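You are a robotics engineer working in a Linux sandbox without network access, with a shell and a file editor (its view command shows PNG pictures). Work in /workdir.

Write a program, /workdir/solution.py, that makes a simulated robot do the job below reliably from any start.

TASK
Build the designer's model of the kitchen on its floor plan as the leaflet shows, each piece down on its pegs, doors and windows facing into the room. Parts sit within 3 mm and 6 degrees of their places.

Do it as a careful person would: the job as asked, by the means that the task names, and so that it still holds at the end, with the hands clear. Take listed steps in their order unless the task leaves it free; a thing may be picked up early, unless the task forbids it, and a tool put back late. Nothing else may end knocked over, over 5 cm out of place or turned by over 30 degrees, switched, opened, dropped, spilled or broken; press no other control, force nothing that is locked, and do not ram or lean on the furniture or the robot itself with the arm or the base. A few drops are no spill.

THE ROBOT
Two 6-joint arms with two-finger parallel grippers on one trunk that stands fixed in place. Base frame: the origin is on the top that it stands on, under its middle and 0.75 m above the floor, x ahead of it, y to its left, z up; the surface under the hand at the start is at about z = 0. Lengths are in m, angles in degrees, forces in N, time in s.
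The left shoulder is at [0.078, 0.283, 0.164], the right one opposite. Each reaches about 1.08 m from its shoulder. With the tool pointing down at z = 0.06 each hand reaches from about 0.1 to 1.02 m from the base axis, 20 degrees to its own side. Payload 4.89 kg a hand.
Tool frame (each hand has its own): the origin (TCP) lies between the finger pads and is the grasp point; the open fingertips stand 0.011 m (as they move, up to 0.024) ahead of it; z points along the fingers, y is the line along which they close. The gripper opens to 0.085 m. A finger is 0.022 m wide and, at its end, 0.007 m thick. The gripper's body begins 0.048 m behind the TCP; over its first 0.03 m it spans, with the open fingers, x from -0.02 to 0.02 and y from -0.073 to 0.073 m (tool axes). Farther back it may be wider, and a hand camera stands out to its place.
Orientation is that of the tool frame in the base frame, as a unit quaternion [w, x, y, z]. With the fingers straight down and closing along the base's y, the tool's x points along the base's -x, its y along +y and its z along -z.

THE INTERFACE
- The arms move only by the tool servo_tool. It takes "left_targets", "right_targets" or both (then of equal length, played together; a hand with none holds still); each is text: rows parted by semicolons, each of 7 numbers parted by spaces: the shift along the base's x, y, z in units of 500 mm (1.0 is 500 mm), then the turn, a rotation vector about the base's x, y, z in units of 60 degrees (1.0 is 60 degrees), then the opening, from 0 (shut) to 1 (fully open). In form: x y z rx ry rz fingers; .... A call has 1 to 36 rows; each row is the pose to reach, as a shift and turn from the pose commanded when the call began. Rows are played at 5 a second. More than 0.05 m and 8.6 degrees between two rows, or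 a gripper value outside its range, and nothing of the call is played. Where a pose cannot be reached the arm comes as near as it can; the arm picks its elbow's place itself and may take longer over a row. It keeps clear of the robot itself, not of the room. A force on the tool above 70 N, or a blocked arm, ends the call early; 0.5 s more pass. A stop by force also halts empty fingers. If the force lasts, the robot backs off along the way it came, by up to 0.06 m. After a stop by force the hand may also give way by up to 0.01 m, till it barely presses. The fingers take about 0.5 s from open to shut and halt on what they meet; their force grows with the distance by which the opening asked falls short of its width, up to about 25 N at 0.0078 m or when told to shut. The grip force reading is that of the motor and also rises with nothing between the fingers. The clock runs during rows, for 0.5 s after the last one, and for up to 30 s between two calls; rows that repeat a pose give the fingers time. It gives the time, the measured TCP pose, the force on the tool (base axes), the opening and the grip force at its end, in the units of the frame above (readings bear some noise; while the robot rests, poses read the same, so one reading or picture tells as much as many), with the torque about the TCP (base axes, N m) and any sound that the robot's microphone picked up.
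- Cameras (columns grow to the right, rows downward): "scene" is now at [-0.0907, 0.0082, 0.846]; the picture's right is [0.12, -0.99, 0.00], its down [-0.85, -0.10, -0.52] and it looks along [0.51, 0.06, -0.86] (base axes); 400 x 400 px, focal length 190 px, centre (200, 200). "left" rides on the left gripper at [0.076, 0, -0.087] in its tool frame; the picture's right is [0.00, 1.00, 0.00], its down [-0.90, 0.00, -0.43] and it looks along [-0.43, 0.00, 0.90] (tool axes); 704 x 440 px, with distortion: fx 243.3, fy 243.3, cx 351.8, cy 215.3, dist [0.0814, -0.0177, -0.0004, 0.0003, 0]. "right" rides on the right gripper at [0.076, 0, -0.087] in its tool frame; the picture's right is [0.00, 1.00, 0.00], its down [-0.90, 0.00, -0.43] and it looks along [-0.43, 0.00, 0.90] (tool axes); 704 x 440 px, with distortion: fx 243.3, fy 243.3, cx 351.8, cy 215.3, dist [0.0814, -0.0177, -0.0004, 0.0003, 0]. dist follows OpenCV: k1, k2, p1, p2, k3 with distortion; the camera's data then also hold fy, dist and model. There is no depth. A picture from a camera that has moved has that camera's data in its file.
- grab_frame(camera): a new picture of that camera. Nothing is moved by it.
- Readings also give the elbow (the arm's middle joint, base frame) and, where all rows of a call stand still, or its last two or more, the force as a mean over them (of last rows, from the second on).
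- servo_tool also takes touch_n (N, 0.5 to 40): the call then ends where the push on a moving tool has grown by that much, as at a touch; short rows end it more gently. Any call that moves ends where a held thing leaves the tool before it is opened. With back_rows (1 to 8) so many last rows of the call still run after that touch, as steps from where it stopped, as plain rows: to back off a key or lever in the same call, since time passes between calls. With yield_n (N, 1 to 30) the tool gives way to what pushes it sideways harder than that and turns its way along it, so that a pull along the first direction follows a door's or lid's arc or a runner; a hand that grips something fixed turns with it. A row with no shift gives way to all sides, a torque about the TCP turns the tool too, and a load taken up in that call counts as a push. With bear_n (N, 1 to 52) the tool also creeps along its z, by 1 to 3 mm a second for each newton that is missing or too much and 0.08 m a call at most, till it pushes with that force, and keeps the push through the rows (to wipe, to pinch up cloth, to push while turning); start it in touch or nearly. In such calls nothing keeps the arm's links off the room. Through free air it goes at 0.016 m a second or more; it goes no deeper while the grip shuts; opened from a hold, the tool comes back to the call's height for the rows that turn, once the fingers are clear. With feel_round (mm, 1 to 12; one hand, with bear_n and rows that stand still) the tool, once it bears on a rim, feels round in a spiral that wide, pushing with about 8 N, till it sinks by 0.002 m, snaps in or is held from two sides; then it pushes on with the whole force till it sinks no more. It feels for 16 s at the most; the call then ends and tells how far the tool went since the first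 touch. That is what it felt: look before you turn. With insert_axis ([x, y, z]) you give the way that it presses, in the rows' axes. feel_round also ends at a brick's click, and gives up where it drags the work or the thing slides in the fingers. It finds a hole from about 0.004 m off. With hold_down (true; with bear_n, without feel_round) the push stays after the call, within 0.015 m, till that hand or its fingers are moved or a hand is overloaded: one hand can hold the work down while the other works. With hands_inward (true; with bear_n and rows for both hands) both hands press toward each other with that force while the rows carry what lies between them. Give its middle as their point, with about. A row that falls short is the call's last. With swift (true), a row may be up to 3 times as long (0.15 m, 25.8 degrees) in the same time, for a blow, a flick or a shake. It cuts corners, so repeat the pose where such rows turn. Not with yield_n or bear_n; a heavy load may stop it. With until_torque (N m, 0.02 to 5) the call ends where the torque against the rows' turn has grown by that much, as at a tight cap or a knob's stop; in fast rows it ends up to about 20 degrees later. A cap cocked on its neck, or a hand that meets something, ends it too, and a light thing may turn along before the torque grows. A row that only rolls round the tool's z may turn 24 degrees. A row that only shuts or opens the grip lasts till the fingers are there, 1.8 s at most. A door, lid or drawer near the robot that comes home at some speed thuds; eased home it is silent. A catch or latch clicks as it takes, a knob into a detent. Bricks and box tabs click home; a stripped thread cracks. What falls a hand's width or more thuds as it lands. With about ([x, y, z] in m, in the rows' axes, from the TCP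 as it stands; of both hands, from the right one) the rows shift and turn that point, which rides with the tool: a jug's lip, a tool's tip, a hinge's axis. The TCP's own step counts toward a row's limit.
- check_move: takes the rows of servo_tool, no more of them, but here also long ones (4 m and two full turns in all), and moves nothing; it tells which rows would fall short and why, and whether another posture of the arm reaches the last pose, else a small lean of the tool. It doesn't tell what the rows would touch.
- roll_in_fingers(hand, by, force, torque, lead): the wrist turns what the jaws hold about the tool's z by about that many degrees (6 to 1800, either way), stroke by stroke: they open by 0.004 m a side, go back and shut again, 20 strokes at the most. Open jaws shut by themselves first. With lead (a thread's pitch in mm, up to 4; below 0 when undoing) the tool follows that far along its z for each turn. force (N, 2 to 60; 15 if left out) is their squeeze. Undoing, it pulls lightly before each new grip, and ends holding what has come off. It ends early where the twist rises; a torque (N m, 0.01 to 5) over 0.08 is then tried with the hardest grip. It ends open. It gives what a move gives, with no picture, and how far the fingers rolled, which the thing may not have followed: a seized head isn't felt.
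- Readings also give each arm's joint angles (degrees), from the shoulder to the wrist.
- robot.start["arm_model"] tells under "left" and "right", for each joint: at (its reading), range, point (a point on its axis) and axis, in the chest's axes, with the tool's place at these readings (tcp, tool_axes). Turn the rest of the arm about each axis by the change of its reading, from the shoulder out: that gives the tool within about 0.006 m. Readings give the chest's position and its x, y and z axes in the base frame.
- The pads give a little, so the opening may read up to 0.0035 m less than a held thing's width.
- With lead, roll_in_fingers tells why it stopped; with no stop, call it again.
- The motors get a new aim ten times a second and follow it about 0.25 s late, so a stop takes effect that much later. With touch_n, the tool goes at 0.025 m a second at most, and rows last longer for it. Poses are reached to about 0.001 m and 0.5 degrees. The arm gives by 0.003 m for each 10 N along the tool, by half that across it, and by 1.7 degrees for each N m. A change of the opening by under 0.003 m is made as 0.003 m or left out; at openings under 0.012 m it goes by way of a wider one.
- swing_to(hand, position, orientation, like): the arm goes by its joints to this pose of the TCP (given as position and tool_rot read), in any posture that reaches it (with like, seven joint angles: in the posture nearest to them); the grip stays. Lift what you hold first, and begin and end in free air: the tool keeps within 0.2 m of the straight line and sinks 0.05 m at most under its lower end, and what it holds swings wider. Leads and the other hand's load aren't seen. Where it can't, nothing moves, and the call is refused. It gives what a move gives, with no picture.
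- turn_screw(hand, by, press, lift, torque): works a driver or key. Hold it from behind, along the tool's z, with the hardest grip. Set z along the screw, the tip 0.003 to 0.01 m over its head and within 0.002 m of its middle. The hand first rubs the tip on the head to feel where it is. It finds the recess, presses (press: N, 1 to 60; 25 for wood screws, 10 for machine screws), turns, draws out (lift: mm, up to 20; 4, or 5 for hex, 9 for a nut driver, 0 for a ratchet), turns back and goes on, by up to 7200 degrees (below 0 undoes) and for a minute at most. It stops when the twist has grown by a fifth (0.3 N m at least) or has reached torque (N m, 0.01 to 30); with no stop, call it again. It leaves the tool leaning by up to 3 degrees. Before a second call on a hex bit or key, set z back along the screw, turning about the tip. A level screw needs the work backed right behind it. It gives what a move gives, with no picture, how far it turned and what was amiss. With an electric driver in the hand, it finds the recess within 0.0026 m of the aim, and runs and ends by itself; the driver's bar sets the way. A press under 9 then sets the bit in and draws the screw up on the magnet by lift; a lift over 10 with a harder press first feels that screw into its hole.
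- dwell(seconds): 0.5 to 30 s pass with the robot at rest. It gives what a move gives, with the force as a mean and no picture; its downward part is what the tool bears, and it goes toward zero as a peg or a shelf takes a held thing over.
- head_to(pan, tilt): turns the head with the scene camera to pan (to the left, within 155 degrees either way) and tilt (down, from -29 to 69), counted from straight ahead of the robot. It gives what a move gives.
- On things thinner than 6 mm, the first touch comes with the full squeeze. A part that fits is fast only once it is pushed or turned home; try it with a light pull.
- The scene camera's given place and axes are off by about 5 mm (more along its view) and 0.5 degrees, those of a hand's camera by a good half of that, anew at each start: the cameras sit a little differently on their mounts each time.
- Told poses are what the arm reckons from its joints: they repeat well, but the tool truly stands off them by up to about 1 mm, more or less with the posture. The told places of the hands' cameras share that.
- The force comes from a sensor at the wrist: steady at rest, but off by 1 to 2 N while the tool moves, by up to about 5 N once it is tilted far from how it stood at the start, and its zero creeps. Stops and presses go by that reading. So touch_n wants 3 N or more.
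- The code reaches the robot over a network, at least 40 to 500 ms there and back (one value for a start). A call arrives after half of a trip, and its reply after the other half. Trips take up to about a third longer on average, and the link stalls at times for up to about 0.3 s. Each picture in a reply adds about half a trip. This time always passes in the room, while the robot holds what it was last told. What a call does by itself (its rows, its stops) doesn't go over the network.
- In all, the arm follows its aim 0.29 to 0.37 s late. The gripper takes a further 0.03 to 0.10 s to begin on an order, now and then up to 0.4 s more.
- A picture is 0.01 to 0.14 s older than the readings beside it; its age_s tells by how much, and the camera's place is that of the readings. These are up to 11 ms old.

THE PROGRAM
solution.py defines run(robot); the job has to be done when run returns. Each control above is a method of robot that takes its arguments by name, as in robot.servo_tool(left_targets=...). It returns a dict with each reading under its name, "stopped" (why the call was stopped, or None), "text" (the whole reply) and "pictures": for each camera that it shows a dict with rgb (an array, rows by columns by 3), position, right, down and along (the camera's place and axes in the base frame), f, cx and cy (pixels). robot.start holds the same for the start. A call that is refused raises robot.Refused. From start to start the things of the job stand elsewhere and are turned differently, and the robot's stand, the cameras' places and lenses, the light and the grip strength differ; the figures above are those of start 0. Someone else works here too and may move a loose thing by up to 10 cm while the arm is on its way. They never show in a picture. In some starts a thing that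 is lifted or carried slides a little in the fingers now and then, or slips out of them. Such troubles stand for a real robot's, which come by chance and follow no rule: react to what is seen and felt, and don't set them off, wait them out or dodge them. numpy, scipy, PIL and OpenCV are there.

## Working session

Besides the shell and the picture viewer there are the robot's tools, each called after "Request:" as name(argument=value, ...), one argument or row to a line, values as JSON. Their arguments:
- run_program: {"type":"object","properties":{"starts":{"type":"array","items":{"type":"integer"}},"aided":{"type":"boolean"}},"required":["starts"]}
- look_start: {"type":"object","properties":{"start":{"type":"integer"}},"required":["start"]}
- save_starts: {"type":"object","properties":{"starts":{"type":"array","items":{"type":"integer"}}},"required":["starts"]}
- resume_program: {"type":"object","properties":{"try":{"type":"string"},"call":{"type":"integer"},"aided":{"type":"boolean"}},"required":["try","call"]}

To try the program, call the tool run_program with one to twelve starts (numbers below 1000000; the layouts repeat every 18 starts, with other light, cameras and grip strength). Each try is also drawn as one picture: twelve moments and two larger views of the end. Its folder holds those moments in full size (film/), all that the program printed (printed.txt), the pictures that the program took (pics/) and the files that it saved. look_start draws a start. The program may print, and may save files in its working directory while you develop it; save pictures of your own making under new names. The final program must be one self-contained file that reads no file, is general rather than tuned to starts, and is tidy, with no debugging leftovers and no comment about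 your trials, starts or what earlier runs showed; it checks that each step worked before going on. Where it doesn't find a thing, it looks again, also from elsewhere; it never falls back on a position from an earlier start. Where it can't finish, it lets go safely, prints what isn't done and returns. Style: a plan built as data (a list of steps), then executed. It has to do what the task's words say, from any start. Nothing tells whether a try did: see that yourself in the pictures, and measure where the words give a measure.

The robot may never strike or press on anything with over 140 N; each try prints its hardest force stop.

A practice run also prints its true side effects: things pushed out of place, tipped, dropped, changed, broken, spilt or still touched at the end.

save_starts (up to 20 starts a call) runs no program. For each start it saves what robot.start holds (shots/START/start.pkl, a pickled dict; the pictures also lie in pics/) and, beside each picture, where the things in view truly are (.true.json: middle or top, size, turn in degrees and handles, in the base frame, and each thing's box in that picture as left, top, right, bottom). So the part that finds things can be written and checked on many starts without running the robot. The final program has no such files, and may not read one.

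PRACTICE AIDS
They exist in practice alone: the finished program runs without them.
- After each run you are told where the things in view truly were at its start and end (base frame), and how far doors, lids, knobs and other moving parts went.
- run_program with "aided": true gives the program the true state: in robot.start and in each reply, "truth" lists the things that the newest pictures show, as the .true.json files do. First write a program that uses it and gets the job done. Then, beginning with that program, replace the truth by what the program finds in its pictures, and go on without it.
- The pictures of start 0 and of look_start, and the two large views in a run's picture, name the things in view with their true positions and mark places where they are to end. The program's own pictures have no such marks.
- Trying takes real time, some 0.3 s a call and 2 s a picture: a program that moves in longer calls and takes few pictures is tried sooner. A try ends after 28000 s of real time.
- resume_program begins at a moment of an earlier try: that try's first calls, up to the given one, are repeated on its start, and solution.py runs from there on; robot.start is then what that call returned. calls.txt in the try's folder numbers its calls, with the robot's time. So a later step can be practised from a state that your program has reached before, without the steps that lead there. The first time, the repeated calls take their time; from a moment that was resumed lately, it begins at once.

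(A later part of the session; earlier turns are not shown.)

```bash
cd /workdir; cat dev/m_arm.py dev/m_plan.py dev/m_grip.py
```

```text
# ----------------------------------------------------------------------------
# An arm: its moves and its camera
# ----------------------------------------------------------------------------

ROW_SHIFT, ROW_TURN, MOST_ROWS, ROWS_A_SECOND = 0.045, 8.0, 36, 5
TOUCH = 5.0
PARKS = ((0.44, 0.42, 0.32), (0.46, 0.3, 0.38), (0.34, 0.64, 0.3), (0.44, 0.2, 0.43))


class Trouble(Exception):
    """A step went wrong in a way that a fresh look may mend."""


class Arm:
    def __init__(self, robot, side):
        self.robot, self.side, self.reading = robot, side, robot.start
        self.shoulder = np.add(robot.start["chest position"], robot.start["arm_model"][side]["point"][0])
        self.inward = -np.sign(self.shoulder[1])
        self.aim, self.opening = self.tool, FULL_OPENING
        self.mount = np.zeros(6)
        self.parks = [tool_pose((x, -self.inward * y, z), 0) for x, y, z in PARKS]
        self.other = self.load = None

    @property
    def tool(self):
        w, x, y, z = self.reading[f"{self.side}_tool_rot"]
        return pose(self.reading[f"{self.side}_position"], Rotation.from_quat([x, y, z, w]).as_matrix())

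    @property
    def width(self):
        return self.reading[f"{self.side}_width"]

    @property
    def force(self):
        return np.array(self.reading[f"{self.side}_contact_force"])

    @property
    def cargo(self):
        """The solid of what the hand holds, in the tool's frame."""
        return self.load.piece.kind.solid.at(self.load.hold) if self.load else Boxes()

    @property
    def dropped(self):
        """Whether the fingers have lost their load."""
        return self.load is not None and self.width < self.load.transfer.grip.width / 2

    def posture(self, tool):
        return posture_for(self.shoulder, tool)

    def body(self, tool=None):
        """The hand and the links at a tool pose, or as they stand now."""
        tool = self.tool if tool is None else tool
        return hand_at(tool, self.width), self.posture(tool).links

    def yaw_and_lean(self, tool):
        """A tool pose as tool_pose takes it, with the yaw counted as the wrist winds."""
        axis = np.cross(-Z, tool[:3, 2])
        lean = unit(axis) * np.degrees(np.arctan2(np.linalg.norm(axis), -tool[2, 2]))
        posture = self.posture(tool)
        about = posture.heading + posture.twist
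        return about + wrap(yaw_of(turn(-lean) @ tool[:3, :3] @ DOWN) - about), lean

    def between(self, start, end, shift, angle, eased=False):
        """The poses from start to end in steps of at most that shift and angle."""
        (yaw, lean), (end_yaw, end_lean) = self.yaw_and_lean(start), self.yaw_and_lean(end)
        way = end[:3, 3] - start[:3, 3]
        swing = np.hypot(end_yaw - yaw, np.linalg.norm(end_lean - lean))
        count = int(np.ceil(max(np.linalg.norm(way) / shift, swing / angle, 1)))
        paces = np.r_[0.35, 0.7, np.ones(max(count - 2, 0)), 0.7, 0.35] if eased and count > 1 else np.ones(count)
        return [tool_pose(start[:3, 3] + part * way, yaw + part * (end_yaw - yaw), lean + part * (end_lean - lean))
                for part in np.cumsum(paces) / paces.sum()]

    def targets(self, poses):
        rows = [np.r_[(row[:3, 3] - self.aim[:3, 3]) / 0.5, rotvec_of(row @ inv(self.aim)) / 60,
                      self.opening / FULL_OPENING] for row in poses]
        return {f"{self.side}_targets": "; ".join(" ".join(f"{value:.6f}" for value in row) for row in rows)}

    def falls_short(self, end):
        """Whether the robot says that it can't go straight to a pose."""
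        poses = self.between(self.aim, end, ROW_SHIFT / 2, ROW_TURN)
        return "fall short" in self.robot.check_move(**self.targets(poses))["text"]

    def play(self, poses, **options):
        """Play poses as rows; returns why the robot stopped short, or None."""
        while poses:
            turns = [np.linalg.norm(rotvec_of(b @ inv(a))) for a, b in zip([self.aim] + poses, poses)]
            count = min(MOST_ROWS, np.searchsorted(np.cumsum(turns), 170))
            self.reading = self.robot.servo_tool(**self.targets(poses[:count]), **options)
            self.aim, poses = self.tool if self.reading["stopped"] else poses[count - 1], poses[count:]
            if self.dropped:
                raise Trouble(f"the {self.load.piece.kind.name} has left the fingers")
            if self.reading["stopped"]:
                return self.reading["stopped"]
        return None

    def move(self, end, pace=1.0, **options):
        """Go straight to a pose through free air.

        The rows count from the commanded pose, which is never told: aim follows it, and is drawn
        toward the readings so that their steady offset drops out but not their scatter.
        """
        for _ in range(2):
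            poses = self.between(self.aim, end, pace * ROW_SHIFT, pace * ROW_TURN, eased=True)
            stopped = self.play(poses + [end], **options)
            if stopped:
                raise Trouble(f"the {self.side} arm was {stopped}")
            miss = inv(end) @ self.tool
            if np.linalg.norm(miss[:3, 3]) < 2 * MM and np.linalg.norm(rotvec_of(miss)) < 1:
                self.aim = nudged(end, 0.35 * np.r_[miss[:3, 3], rotvec_of(miss)])
                return
            self.aim = self.tool
        raise Trouble(f"the {self.side} arm fell short")

    def creep(self, end, speed):
        """Go straight to a pose at a speed in m/s, and stop at a touch."""
        self.move(end, speed / ROWS_A_SECOND / ROW_SHIFT, touch_n=TOUCH)

    def line_up(self, end, pace):
        """Go over a pose without changing height."""
        self.move(shifted(end, (self.aim[2, 3] - end[2, 3]) * Z), pace)

    def set_opening(self, opening):
        self.opening = np.clip(opening, 0, FULL_OPENING)
        self.play([self.aim] * 2)

    def look(self):
        picture = self.robot.grab_frame(camera=self.side)["pictures"][self.side]
        hand, links = self.body()
        return View(picture, self.mount, [hand[:-2].grown(MM), links, *self.other.body()])


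# ----------------------------------------------------------------------------
# Room to move in: clear poses, ways and places to look from
# ----------------------------------------------------------------------------

BOUNDS = Boxes.spanning((-1000, 1500, -1000, 1000, -100, 0), (-1000, 1500, -1000, -770, 0, 1500),
                        (-1000, 1500, 770, 1000, 0, 1500), (1000, 1500, -1000, 1000, 0, 1500))
TRAVEL_GAP, TIGHT_GAP, LINK_GAP, SELF_GAP, SPARE_GAP = np.array([14, 1, 4, 22, 8]) * MM
SAFE_HEIGHT, HIGHEST = 0.21, 0.46
FINGER_SWEEP = Boxes.spanning((-11, 11, -25, 25, -30, 25), (-11, 11, -42, 42, -30, 20))
SIGHTS = unit(np.array([(-0.33, 0, 1), (-0.12, 0.55, 1), (-0.12, -0.55, 1), (0.05, 0, 1)]))


class Room:
    """What one arm has to keep clear of, with a load (in the tool's frame) and at a width, or at any width."""

    def __init__(self, arm, things, other_tool=None, load=Boxes(), width=None):
        self.arm, self.things, self.load = arm, things + BOUNDS, load
        self.hand = FINGER_SWEEP + hand_at(pose(), FULL_OPENING) if width is None else hand_at(pose(), width)
        self.other_hand, self.other_links = arm.other.body(other_tool)

    def reaches(self, tool, spare=0.0):
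        """Whether the arm reaches a pose without its links coming near anything, itself included."""
        posture = self.arm.posture(tool)
        if posture is None or abs(posture.twist) > 170:
            return False
        moving, inner = posture.moving, posture.foot + posture.upper
        hand, load = self.hand.at(tool), self.load.at(tool)
        return (min(inner.gap(posture.wrist), inner.gap(hand)) > SELF_GAP + spare
                and moving.gap(self.things) > LINK_GAP + spare
                and min(moving.gap(self.other_links), moving.gap(self.other_hand), self.other_links.gap(hand),
                        (hand + load).gap(self.other_hand)) > SELF_GAP + spare
                and (inner + self.other_links).gap(load) > TIGHT_GAP)

    def clear(self, tool, gap=TRAVEL_GAP, load_gap=None):
        """Whether the arm reaches a pose and its hand and load leave a gap to everything there."""
        load_gap = gap if load_gap is None else load_gap
        return (self.hand.at(tool).gap(self.things, gap) >= gap
                and self.load.at(tool).gap(self.things, abs(load_gap)) >= load_gap and self.reaches(tool))

    def passable(self, start, end, gap=TRAVEL_GAP, load_gap=None):
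        if self.arm.posture(start) is None or self.arm.posture(end) is None:
            return False
        poses = self.arm.between(start, end, 12 * MM, 5)
        if not all(self.clear(poses[k], gap, load_gap) for k in np.argsort(np.arange(len(poses)) % 5, kind="stable")):
            return False
        twists = [self.arm.posture(tool).twist for tool in [start] + poses]
        return np.abs(np.diff(twists)).max() < 30

    def above(self, tool):
        """The first pose straight above a pose at which the hand and its load are well clear of all things."""
        while tool[2, 3] < HIGHEST and (self.hand + self.load).at(tool).gap(self.things, TRAVEL_GAP) < TRAVEL_GAP:
            tool = shifted(tool, 4 * MM * Z)
        return tool

    def plain_way(self, start, goal, lowest):
        """Straight to a goal, or up, across as low as is clear, and down; or None."""
        if min(start[2, 3], goal[2, 3]) >= lowest - MM and self.clear(start) and self.passable(start, goal):
            return [goal]
        for height in np.arange(max(start[2, 3], goal[2, 3], lowest), HIGHEST, 15 * MM):
            first, last = (shifted(end, (height - end[2, 3]) * Z) for end in (start, goal))
            if self.clear(first) and self.clear(last) and self.passable(first, last):
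                upright = all(self.passable(*leg, TIGHT_GAP, -TIGHT_GAP) for leg in ((start, first), (goal, last)))
                return [first, last, goal] if upright else None
        return None

    def escape(self, start):
        """Small steps from a tight corner till the hand gets straight to the open space before the arm; or None."""
        start = self.above(start)
        if not self.reaches(start):
            return None
        yaw, lean = self.arm.yaw_and_lean(start)
        first, steps = np.r_[start[:3, 3], yaw, lean[:2]], np.array([0.025, 0.025, 0.025, 15, 10, 10])
        hub = np.array([0.36, -0.27 * self.arm.inward, 0.33, np.clip(self.arm.posture(start).twist, -150, 150), 0, 0])
        queue, ways = [(0, (0,) * 6, ())], {(): [start]}
        for _ in range(1200):
            _, node, parent = heapq.heappop(queue)
            at = first + steps * node
            tool = tool_pose(at[:3], at[3], (*at[4:], 0))
            if node not in ways and self.passable(ways[parent][-1], tool):
                ways[node] = ways[parent] + [tool]
                if self.passable(tool, tool_pose(hub[:3], hub[3])):
                    return ways[node] + [tool_pose(hub[:3], hub[3])]
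                for move in (*np.eye(6, dtype=int), *-np.eye(6, dtype=int)):
                    left = np.linalg.norm(((at - hub) / steps + move) * [1, 1, 1, 0.4, 0.4, 0.4])
                    heapq.heappush(queue, (left, tuple(node + move), node))
            if not queue:
                break
        return None

    def way(self, start, goal, lowest=0.0):
        """The corners of a clear way to a goal, or None."""
        if not self.reaches(goal):
            return None
        corners = self.plain_way(start, goal, lowest)
        if corners is None:
            out, back = self.escape(start), self.escape(goal)
            if not (out and back and self.passable(out[-1], back[-1])):
                return None
            rest, corners = out[1:] + back[::-1], out[:1]
            while rest:
                skip = next((k for k in range(len(rest) - 1, 0, -1) if self.passable(corners[-1], rest[k])), 0)
                corners, rest = corners + [rest[skip]], rest[skip + 1:]
            corners.append(goal)
        return [corner for corner, before in zip(corners, [start] + corners) if not np.allclose(corner, before, atol=0.2 * MM)]

    def vantages(self, points, normals, blockers, distances, earlier, headroom=0.0):
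        """Clear tool poses, with the hand above a height, for a picture of points that face along normals.

        The best comes first; places near the eyes of earlier pictures count for less.
        """
        target, start, options = points.mean(0), self.arm.aim, []
        start_yaw, _ = self.arm.yaw_and_lean(start)
        for distance, height, bearing in itertools.product(distances, (35, 48, 62, 78), range(0, 360, 20)):
            eye = target + distance * turn(bearing * Z) @ turn(-height * Y) @ X
            rays = points - eye
            worth = np.maximum(-(rays * normals).sum(1), 0) / np.linalg.norm(rays, axis=1) ** 3 * ~blockers.hide(eye, points)
            for former in earlier:
                worth *= np.clip(np.linalg.norm(unit(eye - target) - unit(former - target)), 0.05, 1)
            for sight in SIGHTS if worth.any() else ():
                tool = tool_seeing(eye, target, sight)
                if self.arm.posture(tool) is not None:
                    x, y, z = (rays @ tool[:3, :3]).T
                    framed = (np.abs(y) < 1.2 * z) & (-0.75 * z < x) & (x < 0.27 * z)
                    yaw, lean = self.arm.yaw_and_lean(tool)
                    effort = abs(yaw - start_yaw) / 900 + np.linalg.norm(lean) / 200 + np.linalg.norm(tool[:3, 3] - start[:3, 3]) / 2
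                    options.append((worth @ framed / (1 + effort), tool))
        return (tool for merit, tool in sorted(options, key=lambda option: -option[0])
                if merit > 0 and self.hand.at(tool).corners()[..., 2].min() > headroom
                and self.clear(tool, 20 * MM) and self.reaches(tool, SPARE_GAP))


def tool_seeing(eye, target, sight):
    """The least leaning tool pose whose camera, at the eye, has the target along a line of the tool's frame."""
    wanted, level = unit(target - eye), DOWN @ sight
    yaw = np.degrees(np.arctan2(wanted[1], wanted[0]) - np.arctan2(level[1], level[0]))
    level = turn(yaw * Z) @ level
    tool = tool_pose((0, 0, 0), yaw, unit(np.cross(level, wanted)) * np.degrees(np.arccos(min(1, level @ wanted))))
    return shifted(tool, eye - tool[:3, :3] @ CAMERA_AT)


# ----------------------------------------------------------------------------
# Grips
# ----------------------------------------------------------------------------

WIDEST_GRIP = 0.0795
DEPTHS = np.array([0.5, 1.7, 2.8, 4, 5.4, 6.5, 8, 10, 12.5, 15, 18, 21, 25, 30]) * MM
LEANS = (0, 12, -12, 22, -22, 33, -33, 45, -45, 57, -57)
PAD = np.array([(x, 0, -back) for x in range(-10, 11, 2) for back in range(1, 37, 2)]) * MM
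# How far the open pads stand off the piece, how far the fingers keep from other things, and the cost of that.
SPACINGS = ((8 * MM, 6 * MM, 0.0), (5 * MM, 4 * MM, 0.15), (3 * MM, 2.5 * MM, 0.4))
LEAST_GAP, MOST_LEAN = 1.5 * MM, 61


@dataclass(eq=False)
class Grip:
    """A way to hold a piece, in the piece's frame."""
    tool: np.ndarray
    width: float
    contact: np.ndarray      # the middle of the area that the pads touch
    spread: float            # that area's mean radius

    def merit(self, kind, frames):
        """How good the grip is for a piece that is taken and put down in these poses."""
        leans = np.degrees(np.arccos(np.clip([-frame[2, :3] @ self.tool[:3, 2] for frame in frames], -1, 1)))
        lever = max(np.linalg.norm(frame[:2, :3] @ (self.contact - kind.middle)) for frame in frames)
        strain = 8 * kind.half.prod() * lever / self.spread / 0.003
        merit = min(self.spread, 10 * MM) / (10 * MM) - strain - lever / 0.08 - ((leans / 30) ** 2).sum() / 8
        return merit if leans.max() < MOST_LEAN else -np.inf


@functools.lru_cache(maxsize=None)
def grips_for(kind, up):
    """The grips across a piece that rests with this axis of its own pointing up."""
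    up, grips = np.array(up, float), []
    lows, highs = kind.blocks.middles - kind.blocks.halves, kind.blocks.middles + kind.blocks.halves
    for closing in (*np.eye(3), *-np.eye(3)):
        if closing @ up or 2 * abs(closing @ kind.half) > WIDEST_GRIP:
            continue
        side, axis = np.cross(closing, up), np.abs(closing).argmax()
        reach, height = abs(side @ kind.half), 2 * abs(up @ kind.half)
        offsets = [0] if kind.round and up[2] else np.arange(-(reach // 0.005), reach // 0.005 + 1) * 0.005
        for lean, offset, depth in itertools.product(LEANS, offsets, DEPTHS):
            if depth + 11 * MM * abs(np.sin(np.radians(lean))) > height - LEAST_GAP:
                continue
            along = turn(lean * closing) @ -up
            tips = pose(kind.middle + (height / 2 - depth) * up + offset * side,
                        np.column_stack([np.cross(closing, along), closing, along]))
            points = apply(tips, PAD)
            over = np.delete((points[:, None] > lows) & (points[:, None] < highs), axis, axis=2).all(2)
            if not over.any():
                continue
            low, high = lows[over.any(0), axis].min(), highs[over.any(0), axis].max()
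            touched = points[(over & (lows[:, axis] < low + MM)).any(1) & (over & (highs[:, axis] > high - MM)).any(1)]
            if len(touched) >= 15:
                tips[axis, 3] = (low + high) / 2
                grips.append(Grip(tips @ pose(-fingertip_reach(high - low) * Z), high - low, touched.mean(0),
                                  np.sqrt(touched.var(0).sum())))
    return grips


def corner_grips(kind):
    """Grips on two opposite edges of a small piece that stands: just good enough to move it to a better place."""
    width, depth, height = kind.size
    blade = Kind(kind.name, (np.hypot(width, depth), 10, height), ())
    diagonals = [flat_pose(0, 0, 0, np.degrees(np.arctan2(side * depth, width))) for side in (1, -1)]
    return [Grip(diagonal @ grip.tool, grip.width, apply(diagonal, grip.contact), grip.spread)
            for diagonal in diagonals for grip in grips_for(blade, tuple(Z)) if grip.width > 11 * MM]


@dataclass(eq=False)
class Transfer:
    """How a piece gets to a goal: the arm, its grip and openings, and where the other arm waits."""
    arm: Arm
    grip: Grip
    turn: np.ndarray         # which of the piece's equal poses the grip counts from
    goal: np.ndarray
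    opening: float
    release: float
    park: np.ndarray

    def tool_at(self, piece):
        return piece.pose @ self.turn @ self.grip.tool


def hand_fits(tool, widths, things):
    """Whether the hand has room at a pose with its fingers at these widths, and on the way straight up."""
    return (all(hand_at(tool, width).gap(things, LEAST_GAP) >= LEAST_GAP for width in widths)
            and all(hand_at(shifted(tool, rise * Z), max(widths)).gap(things, LEAST_GAP) >= LEAST_GAP
                    for rise in np.arange(0.015, 0.15, 0.015)))


def transfers(piece, grips, goals, arms, things, focus, shunned):
    """The ways to move a piece to one of the goals, which differ only in place and yaw; the best first.

    Of equal ways, that one comes first which ends with the hand's camera nearest to the focus.
    """
    kind, goals, options = piece.kind, np.array(goals), []
    turns = [flat_pose(0, 0, 0, yaw) for yaw in (range(0, 180, 30) if kind.round and piece.up[2] else (0,))]
    around = {margin: things.widened(margin - LEAST_GAP) + BOUNDS for _, margin, _ in SPACINGS}
    parks = {arm: [park for park in arm.other.parks if arm.other.posture(park).moving.gap(things) > LINK_GAP] for arm in arms}
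    for grip in grips:
        offsets = np.linalg.norm((goals @ grip.tool @ np.r_[CAMERA_AT, 1])[:, :2] - focus[:2], axis=1)
        merit = grip.merit(kind, (piece.pose, goals[0])) - 0.1 * offsets.min()
        for index, arm, (standoff, margin, cost) in itertools.product(range(len(turns)), arms, SPACINGS):
            if merit > -2 and grip.width + 2 * standoff <= FULL_OPENING + MM:
                options.append((merit - cost - 0.3 * (arm.shoulder[1] * piece.middle[1] < 0), grip, index, arm,
                                min(grip.width + 2 * standoff, FULL_OPENING), margin, tuple(np.argsort(offsets)[:24])))

    @functools.lru_cache(maxsize=None)
    def roomy_goals(grip, release, choices):
        if hand_at(grip.tool, grip.width)[2:].gap(kind.solid, 2 * MM) < 2 * MM:
            return []
        return [k for k in choices if hand_fits(goals[k] @ grip.tool, (grip.width, release), around[SPACINGS[-1][1]])]

    def works(arm, grip, frame, park):
        tool, laden = frame @ grip.tool, Room(arm, things, park, kind.solid.at(inv(grip.tool)), grip.width)
        return (laden.reaches(tool) and laden.reaches(shifted(tool, 0.035 * Z))
                and Room(arm, things, park).reaches(shifted(tool, 0.055 * Z)))

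    @functools.lru_cache(maxsize=None)
    def parks_at_start(arm, grip, index):
        return [park for park in parks[arm] if works(arm, grip, piece.pose @ turns[index], park)]

    for _, grip, index, arm, opening, margin, choices in sorted(options, key=lambda option: -option[0]):
        tool, release = piece.pose @ turns[index] @ grip.tool, min(opening, grip.width + 8 * MM)
        if (arm.posture(tool) is None
                or any(arm is former and np.allclose(tool, spoilt, atol=0.02) for former, spoilt in shunned)
                or not (hand_fits(tool, (grip.width, opening), around[margin]) and roomy_goals(grip, release, choices))):
            continue
        for k, park in itertools.product(roomy_goals(grip, release, choices), parks_at_start(arm, grip, index)):
            if works(arm, grip, goals[k], park):
                yield Transfer(arm, grip, turns[index], goals[k], opening, release, park)
                break


def tips_toward_upright(piece):
    """The attitudes that one tip of the hand can give a lying piece, those nearest to upright first."""
    def tippable(up, new_up):
        return not up @ new_up and 2 * abs(np.cross(up, new_up) @ piece.kind.half) <= WIDEST_GRIP

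    ups = [up for up in (Z, X, -X, Y, -Y) if tippable(piece.up, up)]
    ups.sort(key=lambda up: (not up[2], not tippable(up, Z), abs(up @ piece.kind.half)))
    return [turn(90 * np.cross(up, Z)) for up in ups]
```

```bash
cd /workdir; cat dev/m_site.py dev/m_move.py dev/m_find.py
```

```text
# ----------------------------------------------------------------------------
# What stands on the table
# ----------------------------------------------------------------------------

PLATE = Boxes.spanning((*PLATE_SPAN, 0, PLATE_TOP))
PLATE_PEGS = Boxes.spanning((*PLATE_SPAN, PLATE_TOP, PLATE_TOP + PEG))
TABLE_SPAN, TABLE_EDGE = (-0.2, 0.8, -0.66, 0.66), -0.1
MOST_VIEWS = 50


@functools.lru_cache(maxsize=None)
def model_outline(built):
    """The plate, the footprints that are still bare, and the pieces of the steps that are done."""
    bare = [step.footprint for step in PLAN if step.at[2] == PLATE_TOP and step not in built]
    plate = plate_outline(bare)
    plate.solid = PLATE
    return sum((step.kind.outline.at(step.pose) for step in built), plate)


class Site:
    def __init__(self, floor, leaflet, views):
        self.floor, self.leaflet, self.views = floor, LEAFLET_SOLID.at(leaflet), views
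        self.built, self.loose, self.bare_racks = (), [], Boxes()
        self.doubtful = []       # weak finds, which may be worth a closer look
        self.phantoms = []       # finds that a closer look proved false
        self.lost = []           # pieces that have gone from where they were
        self.alarms = []         # the kinds that seemed to have moved, and from where
        self.floor_lost = False

    @property
    def model(self):
        return model_outline(self.built)

    def sights(self, but=None):
        """What may hide something from a camera."""
        return self.leaflet + self.model.solid.at(self.floor) + solid_of(p for p in self.loose if p is not but)

    def things(self, but=None):
        """What an arm has to keep clear of."""
        racks = sum((piece.rack for piece in self.loose), self.bare_racks)
        return self.sights(but) + racks + PLATE_PEGS.at(self.floor) + HEAD_POST

    def missing(self):
        """The kinds of the pieces that are neither built nor known to lie somewhere."""
        kinds = [step.kind for step in PLAN if step not in self.built]
        for piece in self.loose:
            kinds.remove(piece.kind)
        return kinds

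    def on_plate(self, point):
        return PLATE.at(self.floor).distances(point * [1, 1, 0]).min() < 10 * MM

    def may_be(self, piece):
        """Whether a find is a new one, and stands where there is room for it."""
        model = sum((step.kind.blocks.at(step.pose) for step in self.built), PLATE).at(self.floor)
        return (piece.middle[0] > TABLE_EDGE and piece.fits_among(self.loose)
                and not piece.overlaps(self.leaflet + model + HEAD_POST)
                and not any(false.kind is piece.kind and np.linalg.norm(false.middle - piece.middle) < 12 * MM
                            for false in self.phantoms))

    def candidates(self, kind, grid, lying):
        """Where the views suggest a piece of a kind: as it is laid out or, with lying, in any other way."""
        rests = [(RACK_TOP * kind.racked, np.eye(3))]
        if lying:
            rests += itertools.product((0, (PLATE_TOP + 2) * MM), (np.eye(3), turn(90 * X), turn(90 * Y)))
        former = [piece for piece in self.lost if piece.kind is kind]
        fallen, found = any(piece.tumbled for piece in former), []
        for index, (level, attitude) in enumerate(rests):
            pieces = [Piece(kind, frame, level=index == 0, tumbled=fallen or index > 0)
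                      for frame in guesses(kind, self.views, grid, level, attitude)]
            pieces = [p for p in pieces if self.may_be(p) and (level > RACK_TOP) == self.on_plate(p.middle)]
            found += pieces[:5 if lying else 14]
        things = self.things() + BOUNDS
        for piece in former:
            for drop in np.arange(0, piece.solid.corners()[..., 2].min() + 2 * MM, 4 * MM):
                under = Piece(kind, shifted(piece.pose, -drop * Z), level=False, tumbled=piece.tumbled)
                if under.solid.gap(things) < 4 * MM and self.may_be(under):
                    found.append(under)
        return found

    def detect(self, span, lying):
        """Look through the views for the missing pieces in a span of the table."""
        grid, wanted = grid_over(*span), self.missing()
        candidates = [piece for kind in dict.fromkeys(wanted) for piece in self.candidates(kind, grid, lying)]
        chosen, self.doubtful = choose_pieces(candidates, wanted, self.views, self.sights(), self.may_be)
        for piece in chosen:
            piece.sure = piece.share > SURE_SHARE
        self.loose += chosen

    def next_unsure(self):
        """The tallest find that wants a closer look, else the best weak one of a missing kind; or None."""
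        unsure = [piece for piece in self.loose if not piece.sure]
        if unsure:
            return max(unsure, key=lambda piece: piece.middle[2])
        for piece in self.doubtful:
            if piece.share > 0.5 and piece.kind in self.missing() and self.may_be(piece):
                self.loose.append(piece)
                return piece
        return None

    def headroom(self):
        """The height over which a hand can meet no piece whose place is still unknown."""
        kinds = self.missing() + [piece.kind for piece in self.loose if not piece.sure]
        return max((kind.size[2] * MM + 0.035 for kind in kinds), default=0.0)

    def take(self, piece):
        self.loose = [other for other in self.loose if other is not piece]
        self.bare_racks += piece.rack

    def lose(self, piece):
        """Give up what was known of a piece's place, and the views that still show it there."""
        self.take(piece)
        self.lost.append(piece)
        self.views = []

    def doubt(self, piece):
        """Keep a piece's place only as a guess, which fresh views have to bear out."""
        self.lose(piece)
        self.loose.append(piece)
        piece.sure = False

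    def note(self, view):
        """Keep a view, and let it confirm and sharpen the poses of the loose pieces near it."""
        def near(piece, reach):
            return piece.sure and np.linalg.norm(piece.middle - view.eye) < reach and nearest_views([view], piece.middle, 1)

        excused = [kind for kind, eye in self.alarms if np.linalg.norm(eye - view.eye) < 0.02]
        moved = [piece for piece in self.loose
                 if piece.kind not in excused and near(piece, 0.34) and has_moved(piece, view, self.sights(piece))]
        for piece in moved:
            self.alarms.append((piece.kind, view.eye))
            self.lose(piece)
        self.views = self.views[1 - MOST_VIEWS:] + [view]
        if moved:
            raise Trouble(f"the {moved[0].kind.name} isn't where it was")
        for piece in self.loose:
            if near(piece, 0.27):
                fit_loose(piece, self.views, self.sights(piece))

    def fit_model(self, views, floor, cargo=Boxes()):
        others = cargo.grown(2 * MM) + self.leaflet + solid_of(self.loose)
        return fit_pose(self.model, views, floor, (3 * MM, 3 * MM, MM, 0.2, 0.2, 1), (6, 4, 2.5, 1.5, 1.5), others)

    def register(self, view, cargo, follow):
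        """Move a view's camera to where the model says that it is; with follow, move the model first.

        Returns the move.
        """
        fit = self.fit_model([view], self.floor, cargo)
        self.floor_lost = fit.share < 0.5
        if self.floor_lost:
            raise Trouble("the floor plan isn't where it was")
        if follow:
            self.floor = flat_pose(*fit.pose[:2, 3], 0, yaw_of(fit.pose))
        move = self.floor @ inv(fit.pose)
        view.camera = move @ view.camera
        return move

    def find_floor(self, views):
        """Find the plate again, near where it was."""
        size = np.ptp(np.reshape(PLATE_SPAN, (2, 2)), axis=1)
        places = spot_tops(views, grid_over(*span_round(self.floor[:3, 3], 0.34)), PLATE_TOP * MM, *size, 6)
        places = [place @ flat_pose(0, 0, 0, 180 * (place[:3, 0] @ self.floor[:3, 0] < 0)) for place in places]
        fit = max((self.fit_model(views, place) for place in [self.floor, *places]), key=lambda fit: fit.share)
        self.floor, self.floor_lost = flat_pose(*fit.pose[:2, 3], 0, yaw_of(fit.pose)), fit.share < 0.5

    def blind_spots(self, arms):
        """Bare places on the table, those that the views show least first."""
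        spots = np.array([(x, y, 0.02) for x in np.arange(0, 0.76, 0.05) for y in np.arange(-0.6, 0.61, 0.05)])
        spots = spots[np.min([np.linalg.norm(spots[:, :2] - arm.shoulder[:2], axis=1) for arm in arms], axis=0) > 0.12]
        spots = spots[self.things().distances(spots + 0.01 * Z).min(0) > 0]
        seen = sum((view.shows(view.project(spots)) * ~self.sights().hide(view.eye, spots)
                    / ((spots - view.eye) ** 2).sum(1) for view in self.views), np.zeros(len(spots)))
        return spots[np.argsort(seen)]

    def resting_places(self, piece, attitude):
        """Poses for a piece in an attitude, on bare places near it that leave room for the fingers."""
        half = np.abs(attitude @ piece.kind.half)
        spots = np.array([(x, y, 0) for x in np.arange(0.2, 0.7, 0.025) for y in np.arange(-0.5, 0.51, 0.025)])
        room = self.things(piece).distances(spots + 10 * MM * Z).min(0) - np.hypot(*half[:2])
        awkward = np.linalg.norm(spots - piece.middle, axis=1) + 5 * np.maximum(0.045 - room, 0) + 0.2 * (spots[:, 0] < 0.27)
        resting = pose(half[2] * Z, attitude) @ pose(-piece.kind.middle)
        best = [spots[k] for k in np.argsort(awkward) if room[k] > 0.012][:16:4]
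        return [flat_pose(*spot, yaw) @ resting for spot in best for yaw in range(0, 360, 30)]


# ----------------------------------------------------------------------------
# Getting about with two arms
# ----------------------------------------------------------------------------

CARRY_PACE = 0.6


class Mover:
    def __init__(self, robot):
        self.robot, self.site = robot, None
        self.arms = right, left = Arm(robot, "right"), Arm(robot, "left")
        right.other, left.other = left, right

    def room(self, arm, other_tool=None):
        """An arm's room, with the other arm at a pose or as it stands."""
        things = self.site.things() + arm.other.cargo.at(arm.other.tool if other_tool is None else other_tool)
        return Room(arm, things, other_tool, arm.cargo, arm.width if arm.load else None)

    def way(self, arm, goal):
        """A low way for a load, or one above all pieces for an empty hand; or None."""
        return self.room(arm).way(arm.aim, goal, 0 if arm.load else SAFE_HEIGHT)

    def go(self, arm, goal):
        if np.allclose(arm.aim, goal, atol=MM):
            return
        way = self.way(arm, goal)
        if way is None:
            raise Trouble(f"the {arm.side} arm finds no way")
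        for corner in way:
            arm.move(corner, CARRY_PACE if arm.load else 1)

    def rise(self, arm):
        """Go straight up till the hand and its load are clear of all things."""
        end = self.room(arm).above(arm.aim)
        if end[2, 3] > arm.aim[2, 3]:
            arm.move(end, 0.2 if arm.load else 0.4)

    def make_way(self, arm, park):
        """Send the other arm to a park; this one draws back first if it is in the way."""
        other = arm.other
        if np.linalg.norm(other.aim[:3, 3] - park[:3, 3]) > 0.01:
            if not arm.load and self.way(other, park) is None:
                self.go(arm, arm.parks[0])
            self.go(other, park)

    def gets_to(self, arm, goal, park):
        """Whether an empty hand would find a way to a goal once the other arm is at a park."""
        room = self.room(arm, park)
        return room.way(arm.aim if room.reaches(arm.aim) else arm.parks[0], goal, SAFE_HEIGHT) is not None


# ----------------------------------------------------------------------------
# Looking
# ----------------------------------------------------------------------------

NEAR_LOOKS, WIDE_LOOKS = (0.15, 0.19, 0.24, 0.3), (0.24, 0.3, 0.36)


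class GivingUp(Exception):
    """The job can't be finished."""


def survey_poses(arm):
    """Poses from which an arm sees the plate at several yaws, and those for its side of the table."""
    side = arm.inward
    over_plate = [tool_pose((0.34, 0, 0.28), 0, 10 * Y), tool_pose((0.33, -0.02 * side, 0.19), -90 * side),
                  tool_pose((0.33, 0.02 * side, 0.19), 90 * side), tool_pose((0.27, -0.03 * side, 0.24), 180)]
    along_side = []
    for x, yaw, lean, z in ((0.25, 90, 25, 0.27), (0.42, 90, 25, 0.28), (0.58, 90, 25, 0.31),
                            (0.54, 0, 25, 0.32), (0.45, -90, 0, 0.27), (0.25, -90, 0, 0.26)):
        y = 0.268 * x - 0.297 - WRIST_BEHIND_TCP * np.sin(np.radians(lean))
        along_side.append(tool_pose((x, side * y, z), side * yaw, -side * lean * X))
    return over_plate, along_side


def face_points(kind, frame, normals):
    """Points spread over some sides of a piece at a pose, with their normals."""
    spread = np.array(list(itertools.product((-0.9, 0, 0.9), repeat=2)))
    points = [kind.middle + normal * (kind.half + 0.5 * MM) + np.insert(part, np.abs(normal).argmax(), 0) * kind.half
              for normal in normals for part in spread]
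    return apply(frame, points), np.repeat(normals, len(spread), axis=0) @ frame[:3, :3].T


def patch_round(spot, reach, height):
    """Points of a level square round a spot."""
    steps = np.linspace(-reach, reach, 5)
    return spot * [1, 1, 0] + [(x, y, height) for x in steps for y in steps]


class Finder(Mover):
    def survey(self):
        """Find the plate, the leaflet and the pieces."""
        for arm in self.arms:
            arm.move(shifted(arm.aim, (0.33 - arm.aim[2, 3]) * Z))
        self.arms[1].move(tool_pose((0.5, 0.33, 0.33), 0))
        views = []
        for arm in self.arms:
            floor, plate_views = self.study_plate(arm)
            views += plate_views
            for tool in survey_poses(arm)[1]:
                arm.move(tool)
                views.append(arm.look())
        self.site = Site(floor, find_leaflet(views, floor), views)
        self.site.detect(TABLE_SPAN, False)

    def study_plate(self, arm):
        """Look at the plate from several yaws, which also tells how the arm's camera sits on its mount."""
        for shift in (0, 0, 0), (0.03, 0, 0.05), (-0.03, 0, 0.09):
            views = []
            for tool in survey_poses(arm)[0]:
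                arm.move(shifted(tool, shift))
                views.append(arm.look())
            floor, mount, share = calibrate(views, spot_plate(views))
            if share > 0.6:
                arm.mount = mount
                for view in views:
                    view.camera = nudged(view.told, mount)
                return floor, views
        raise GivingUp("the floor plan can't be found")

    def look_at(self, points, normals, distances, earlier, blockers):
        """A picture of points that face along normals, from a good place away from those of earlier ones."""
        site, eyes = self.site, [view.eye for view in earlier]
        arms = sorted(self.arms, key=lambda arm: np.linalg.norm(arm.shoulder - points.mean(0)), reverse=len(eyes) == 3)
        for arm in arms:
            for park in arm.other.parks:
                vantages = self.room(arm, park).vantages(points, normals, blockers, distances, eyes, site.headroom())
                for tool in itertools.islice(vantages, 5):
                    if self.gets_to(arm, tool, park):
                        self.make_way(arm, park)
                        self.go(arm, tool)
                        view = arm.look()
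                        site.note(view)
                        return view
        raise Trouble("there is no place to look from")

    def look_over(self, points, count):
        views = []
        for _ in range(count):
            views.append(self.look_at(points, Z, WIDE_LOOKS, views, self.site.sights()))
        return views

    def examine(self, piece):
        """Look closely at an unsure find, and keep or drop it."""
        site, views = self.site, []
        points, normals = face_points(piece.kind, piece.pose, (X, Y, Z, -X, -Y, -Z))
        while len(views) < 2 or len(views) < 3 and abs(piece.share - LEAST_SHARE) < 0.06:
            views.append(self.look_at(points, normals, NEAR_LOOKS, views, site.sights(piece)))
            if len(views) > 1:
                fit_loose(piece, views, site.sights(piece))
        piece.sure = piece.share > LEAST_SHARE
        if not piece.sure:
            site.loose.remove(piece)
            site.phantoms.append(piece)

    def verify(self):
        for piece in itertools.islice(iter(self.site.next_unsure, None), len(PLAN)):
            self.examine(piece)

    def search(self, spot):
        """Look round a spot for the missing pieces, however they lie."""
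        site, views = self.site, []
        while site.missing() and len(views) < 4:
            for _ in range(2):
                views.append(self.look_at(patch_round(spot, 0.09, 0.03), Z, WIDE_LOOKS, views, site.sights()))
            site.detect(span_round(spot, 0.22), True)
            self.verify()

    def find_pieces(self):
        """Look till the places of all loose pieces are known: where they were last, then all over the table."""
        site, searched = self.site, []

        def search_at(spots):
            for spot in spots:
                if site.missing() and all(np.linalg.norm((spot - former)[:2]) > 0.15 for former in searched):
                    searched.append(spot)
                    self.search(spot)

        site.phantoms = []
        self.verify()
        search_at([piece.middle for piece in site.lost])
        if site.missing():
            site.detect(TABLE_SPAN, True)
            self.verify()
            search_at(site.blind_spots(self.arms))
        site.lost, site.doubtful = [], []

    def face(self, piece):
        """Look at a piece till it is clear which way round it lies, or five looks have not told."""
        site, views = self.site, []
        while not piece.faced:
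            face_piece(piece, site.views, site.sights(piece))
            if piece.faced or len(views) == 5:
                return
            points, normals = [], []
            for frame, face in itertools.product(lookalikes(piece), telling_faces(piece)):
                marked = face.points[face.pattern > 0.2]
                marked = marked[np.linspace(0, len(marked) - 1, 12).astype(int)] + MM * face.normal
                points += list(apply(frame, marked))
                normals += [frame[:3, :3] @ face.normal] * len(marked)
            views.append(self.look_at(np.array(points), np.array(normals), NEAR_LOOKS[:3], views, site.sights()))
```

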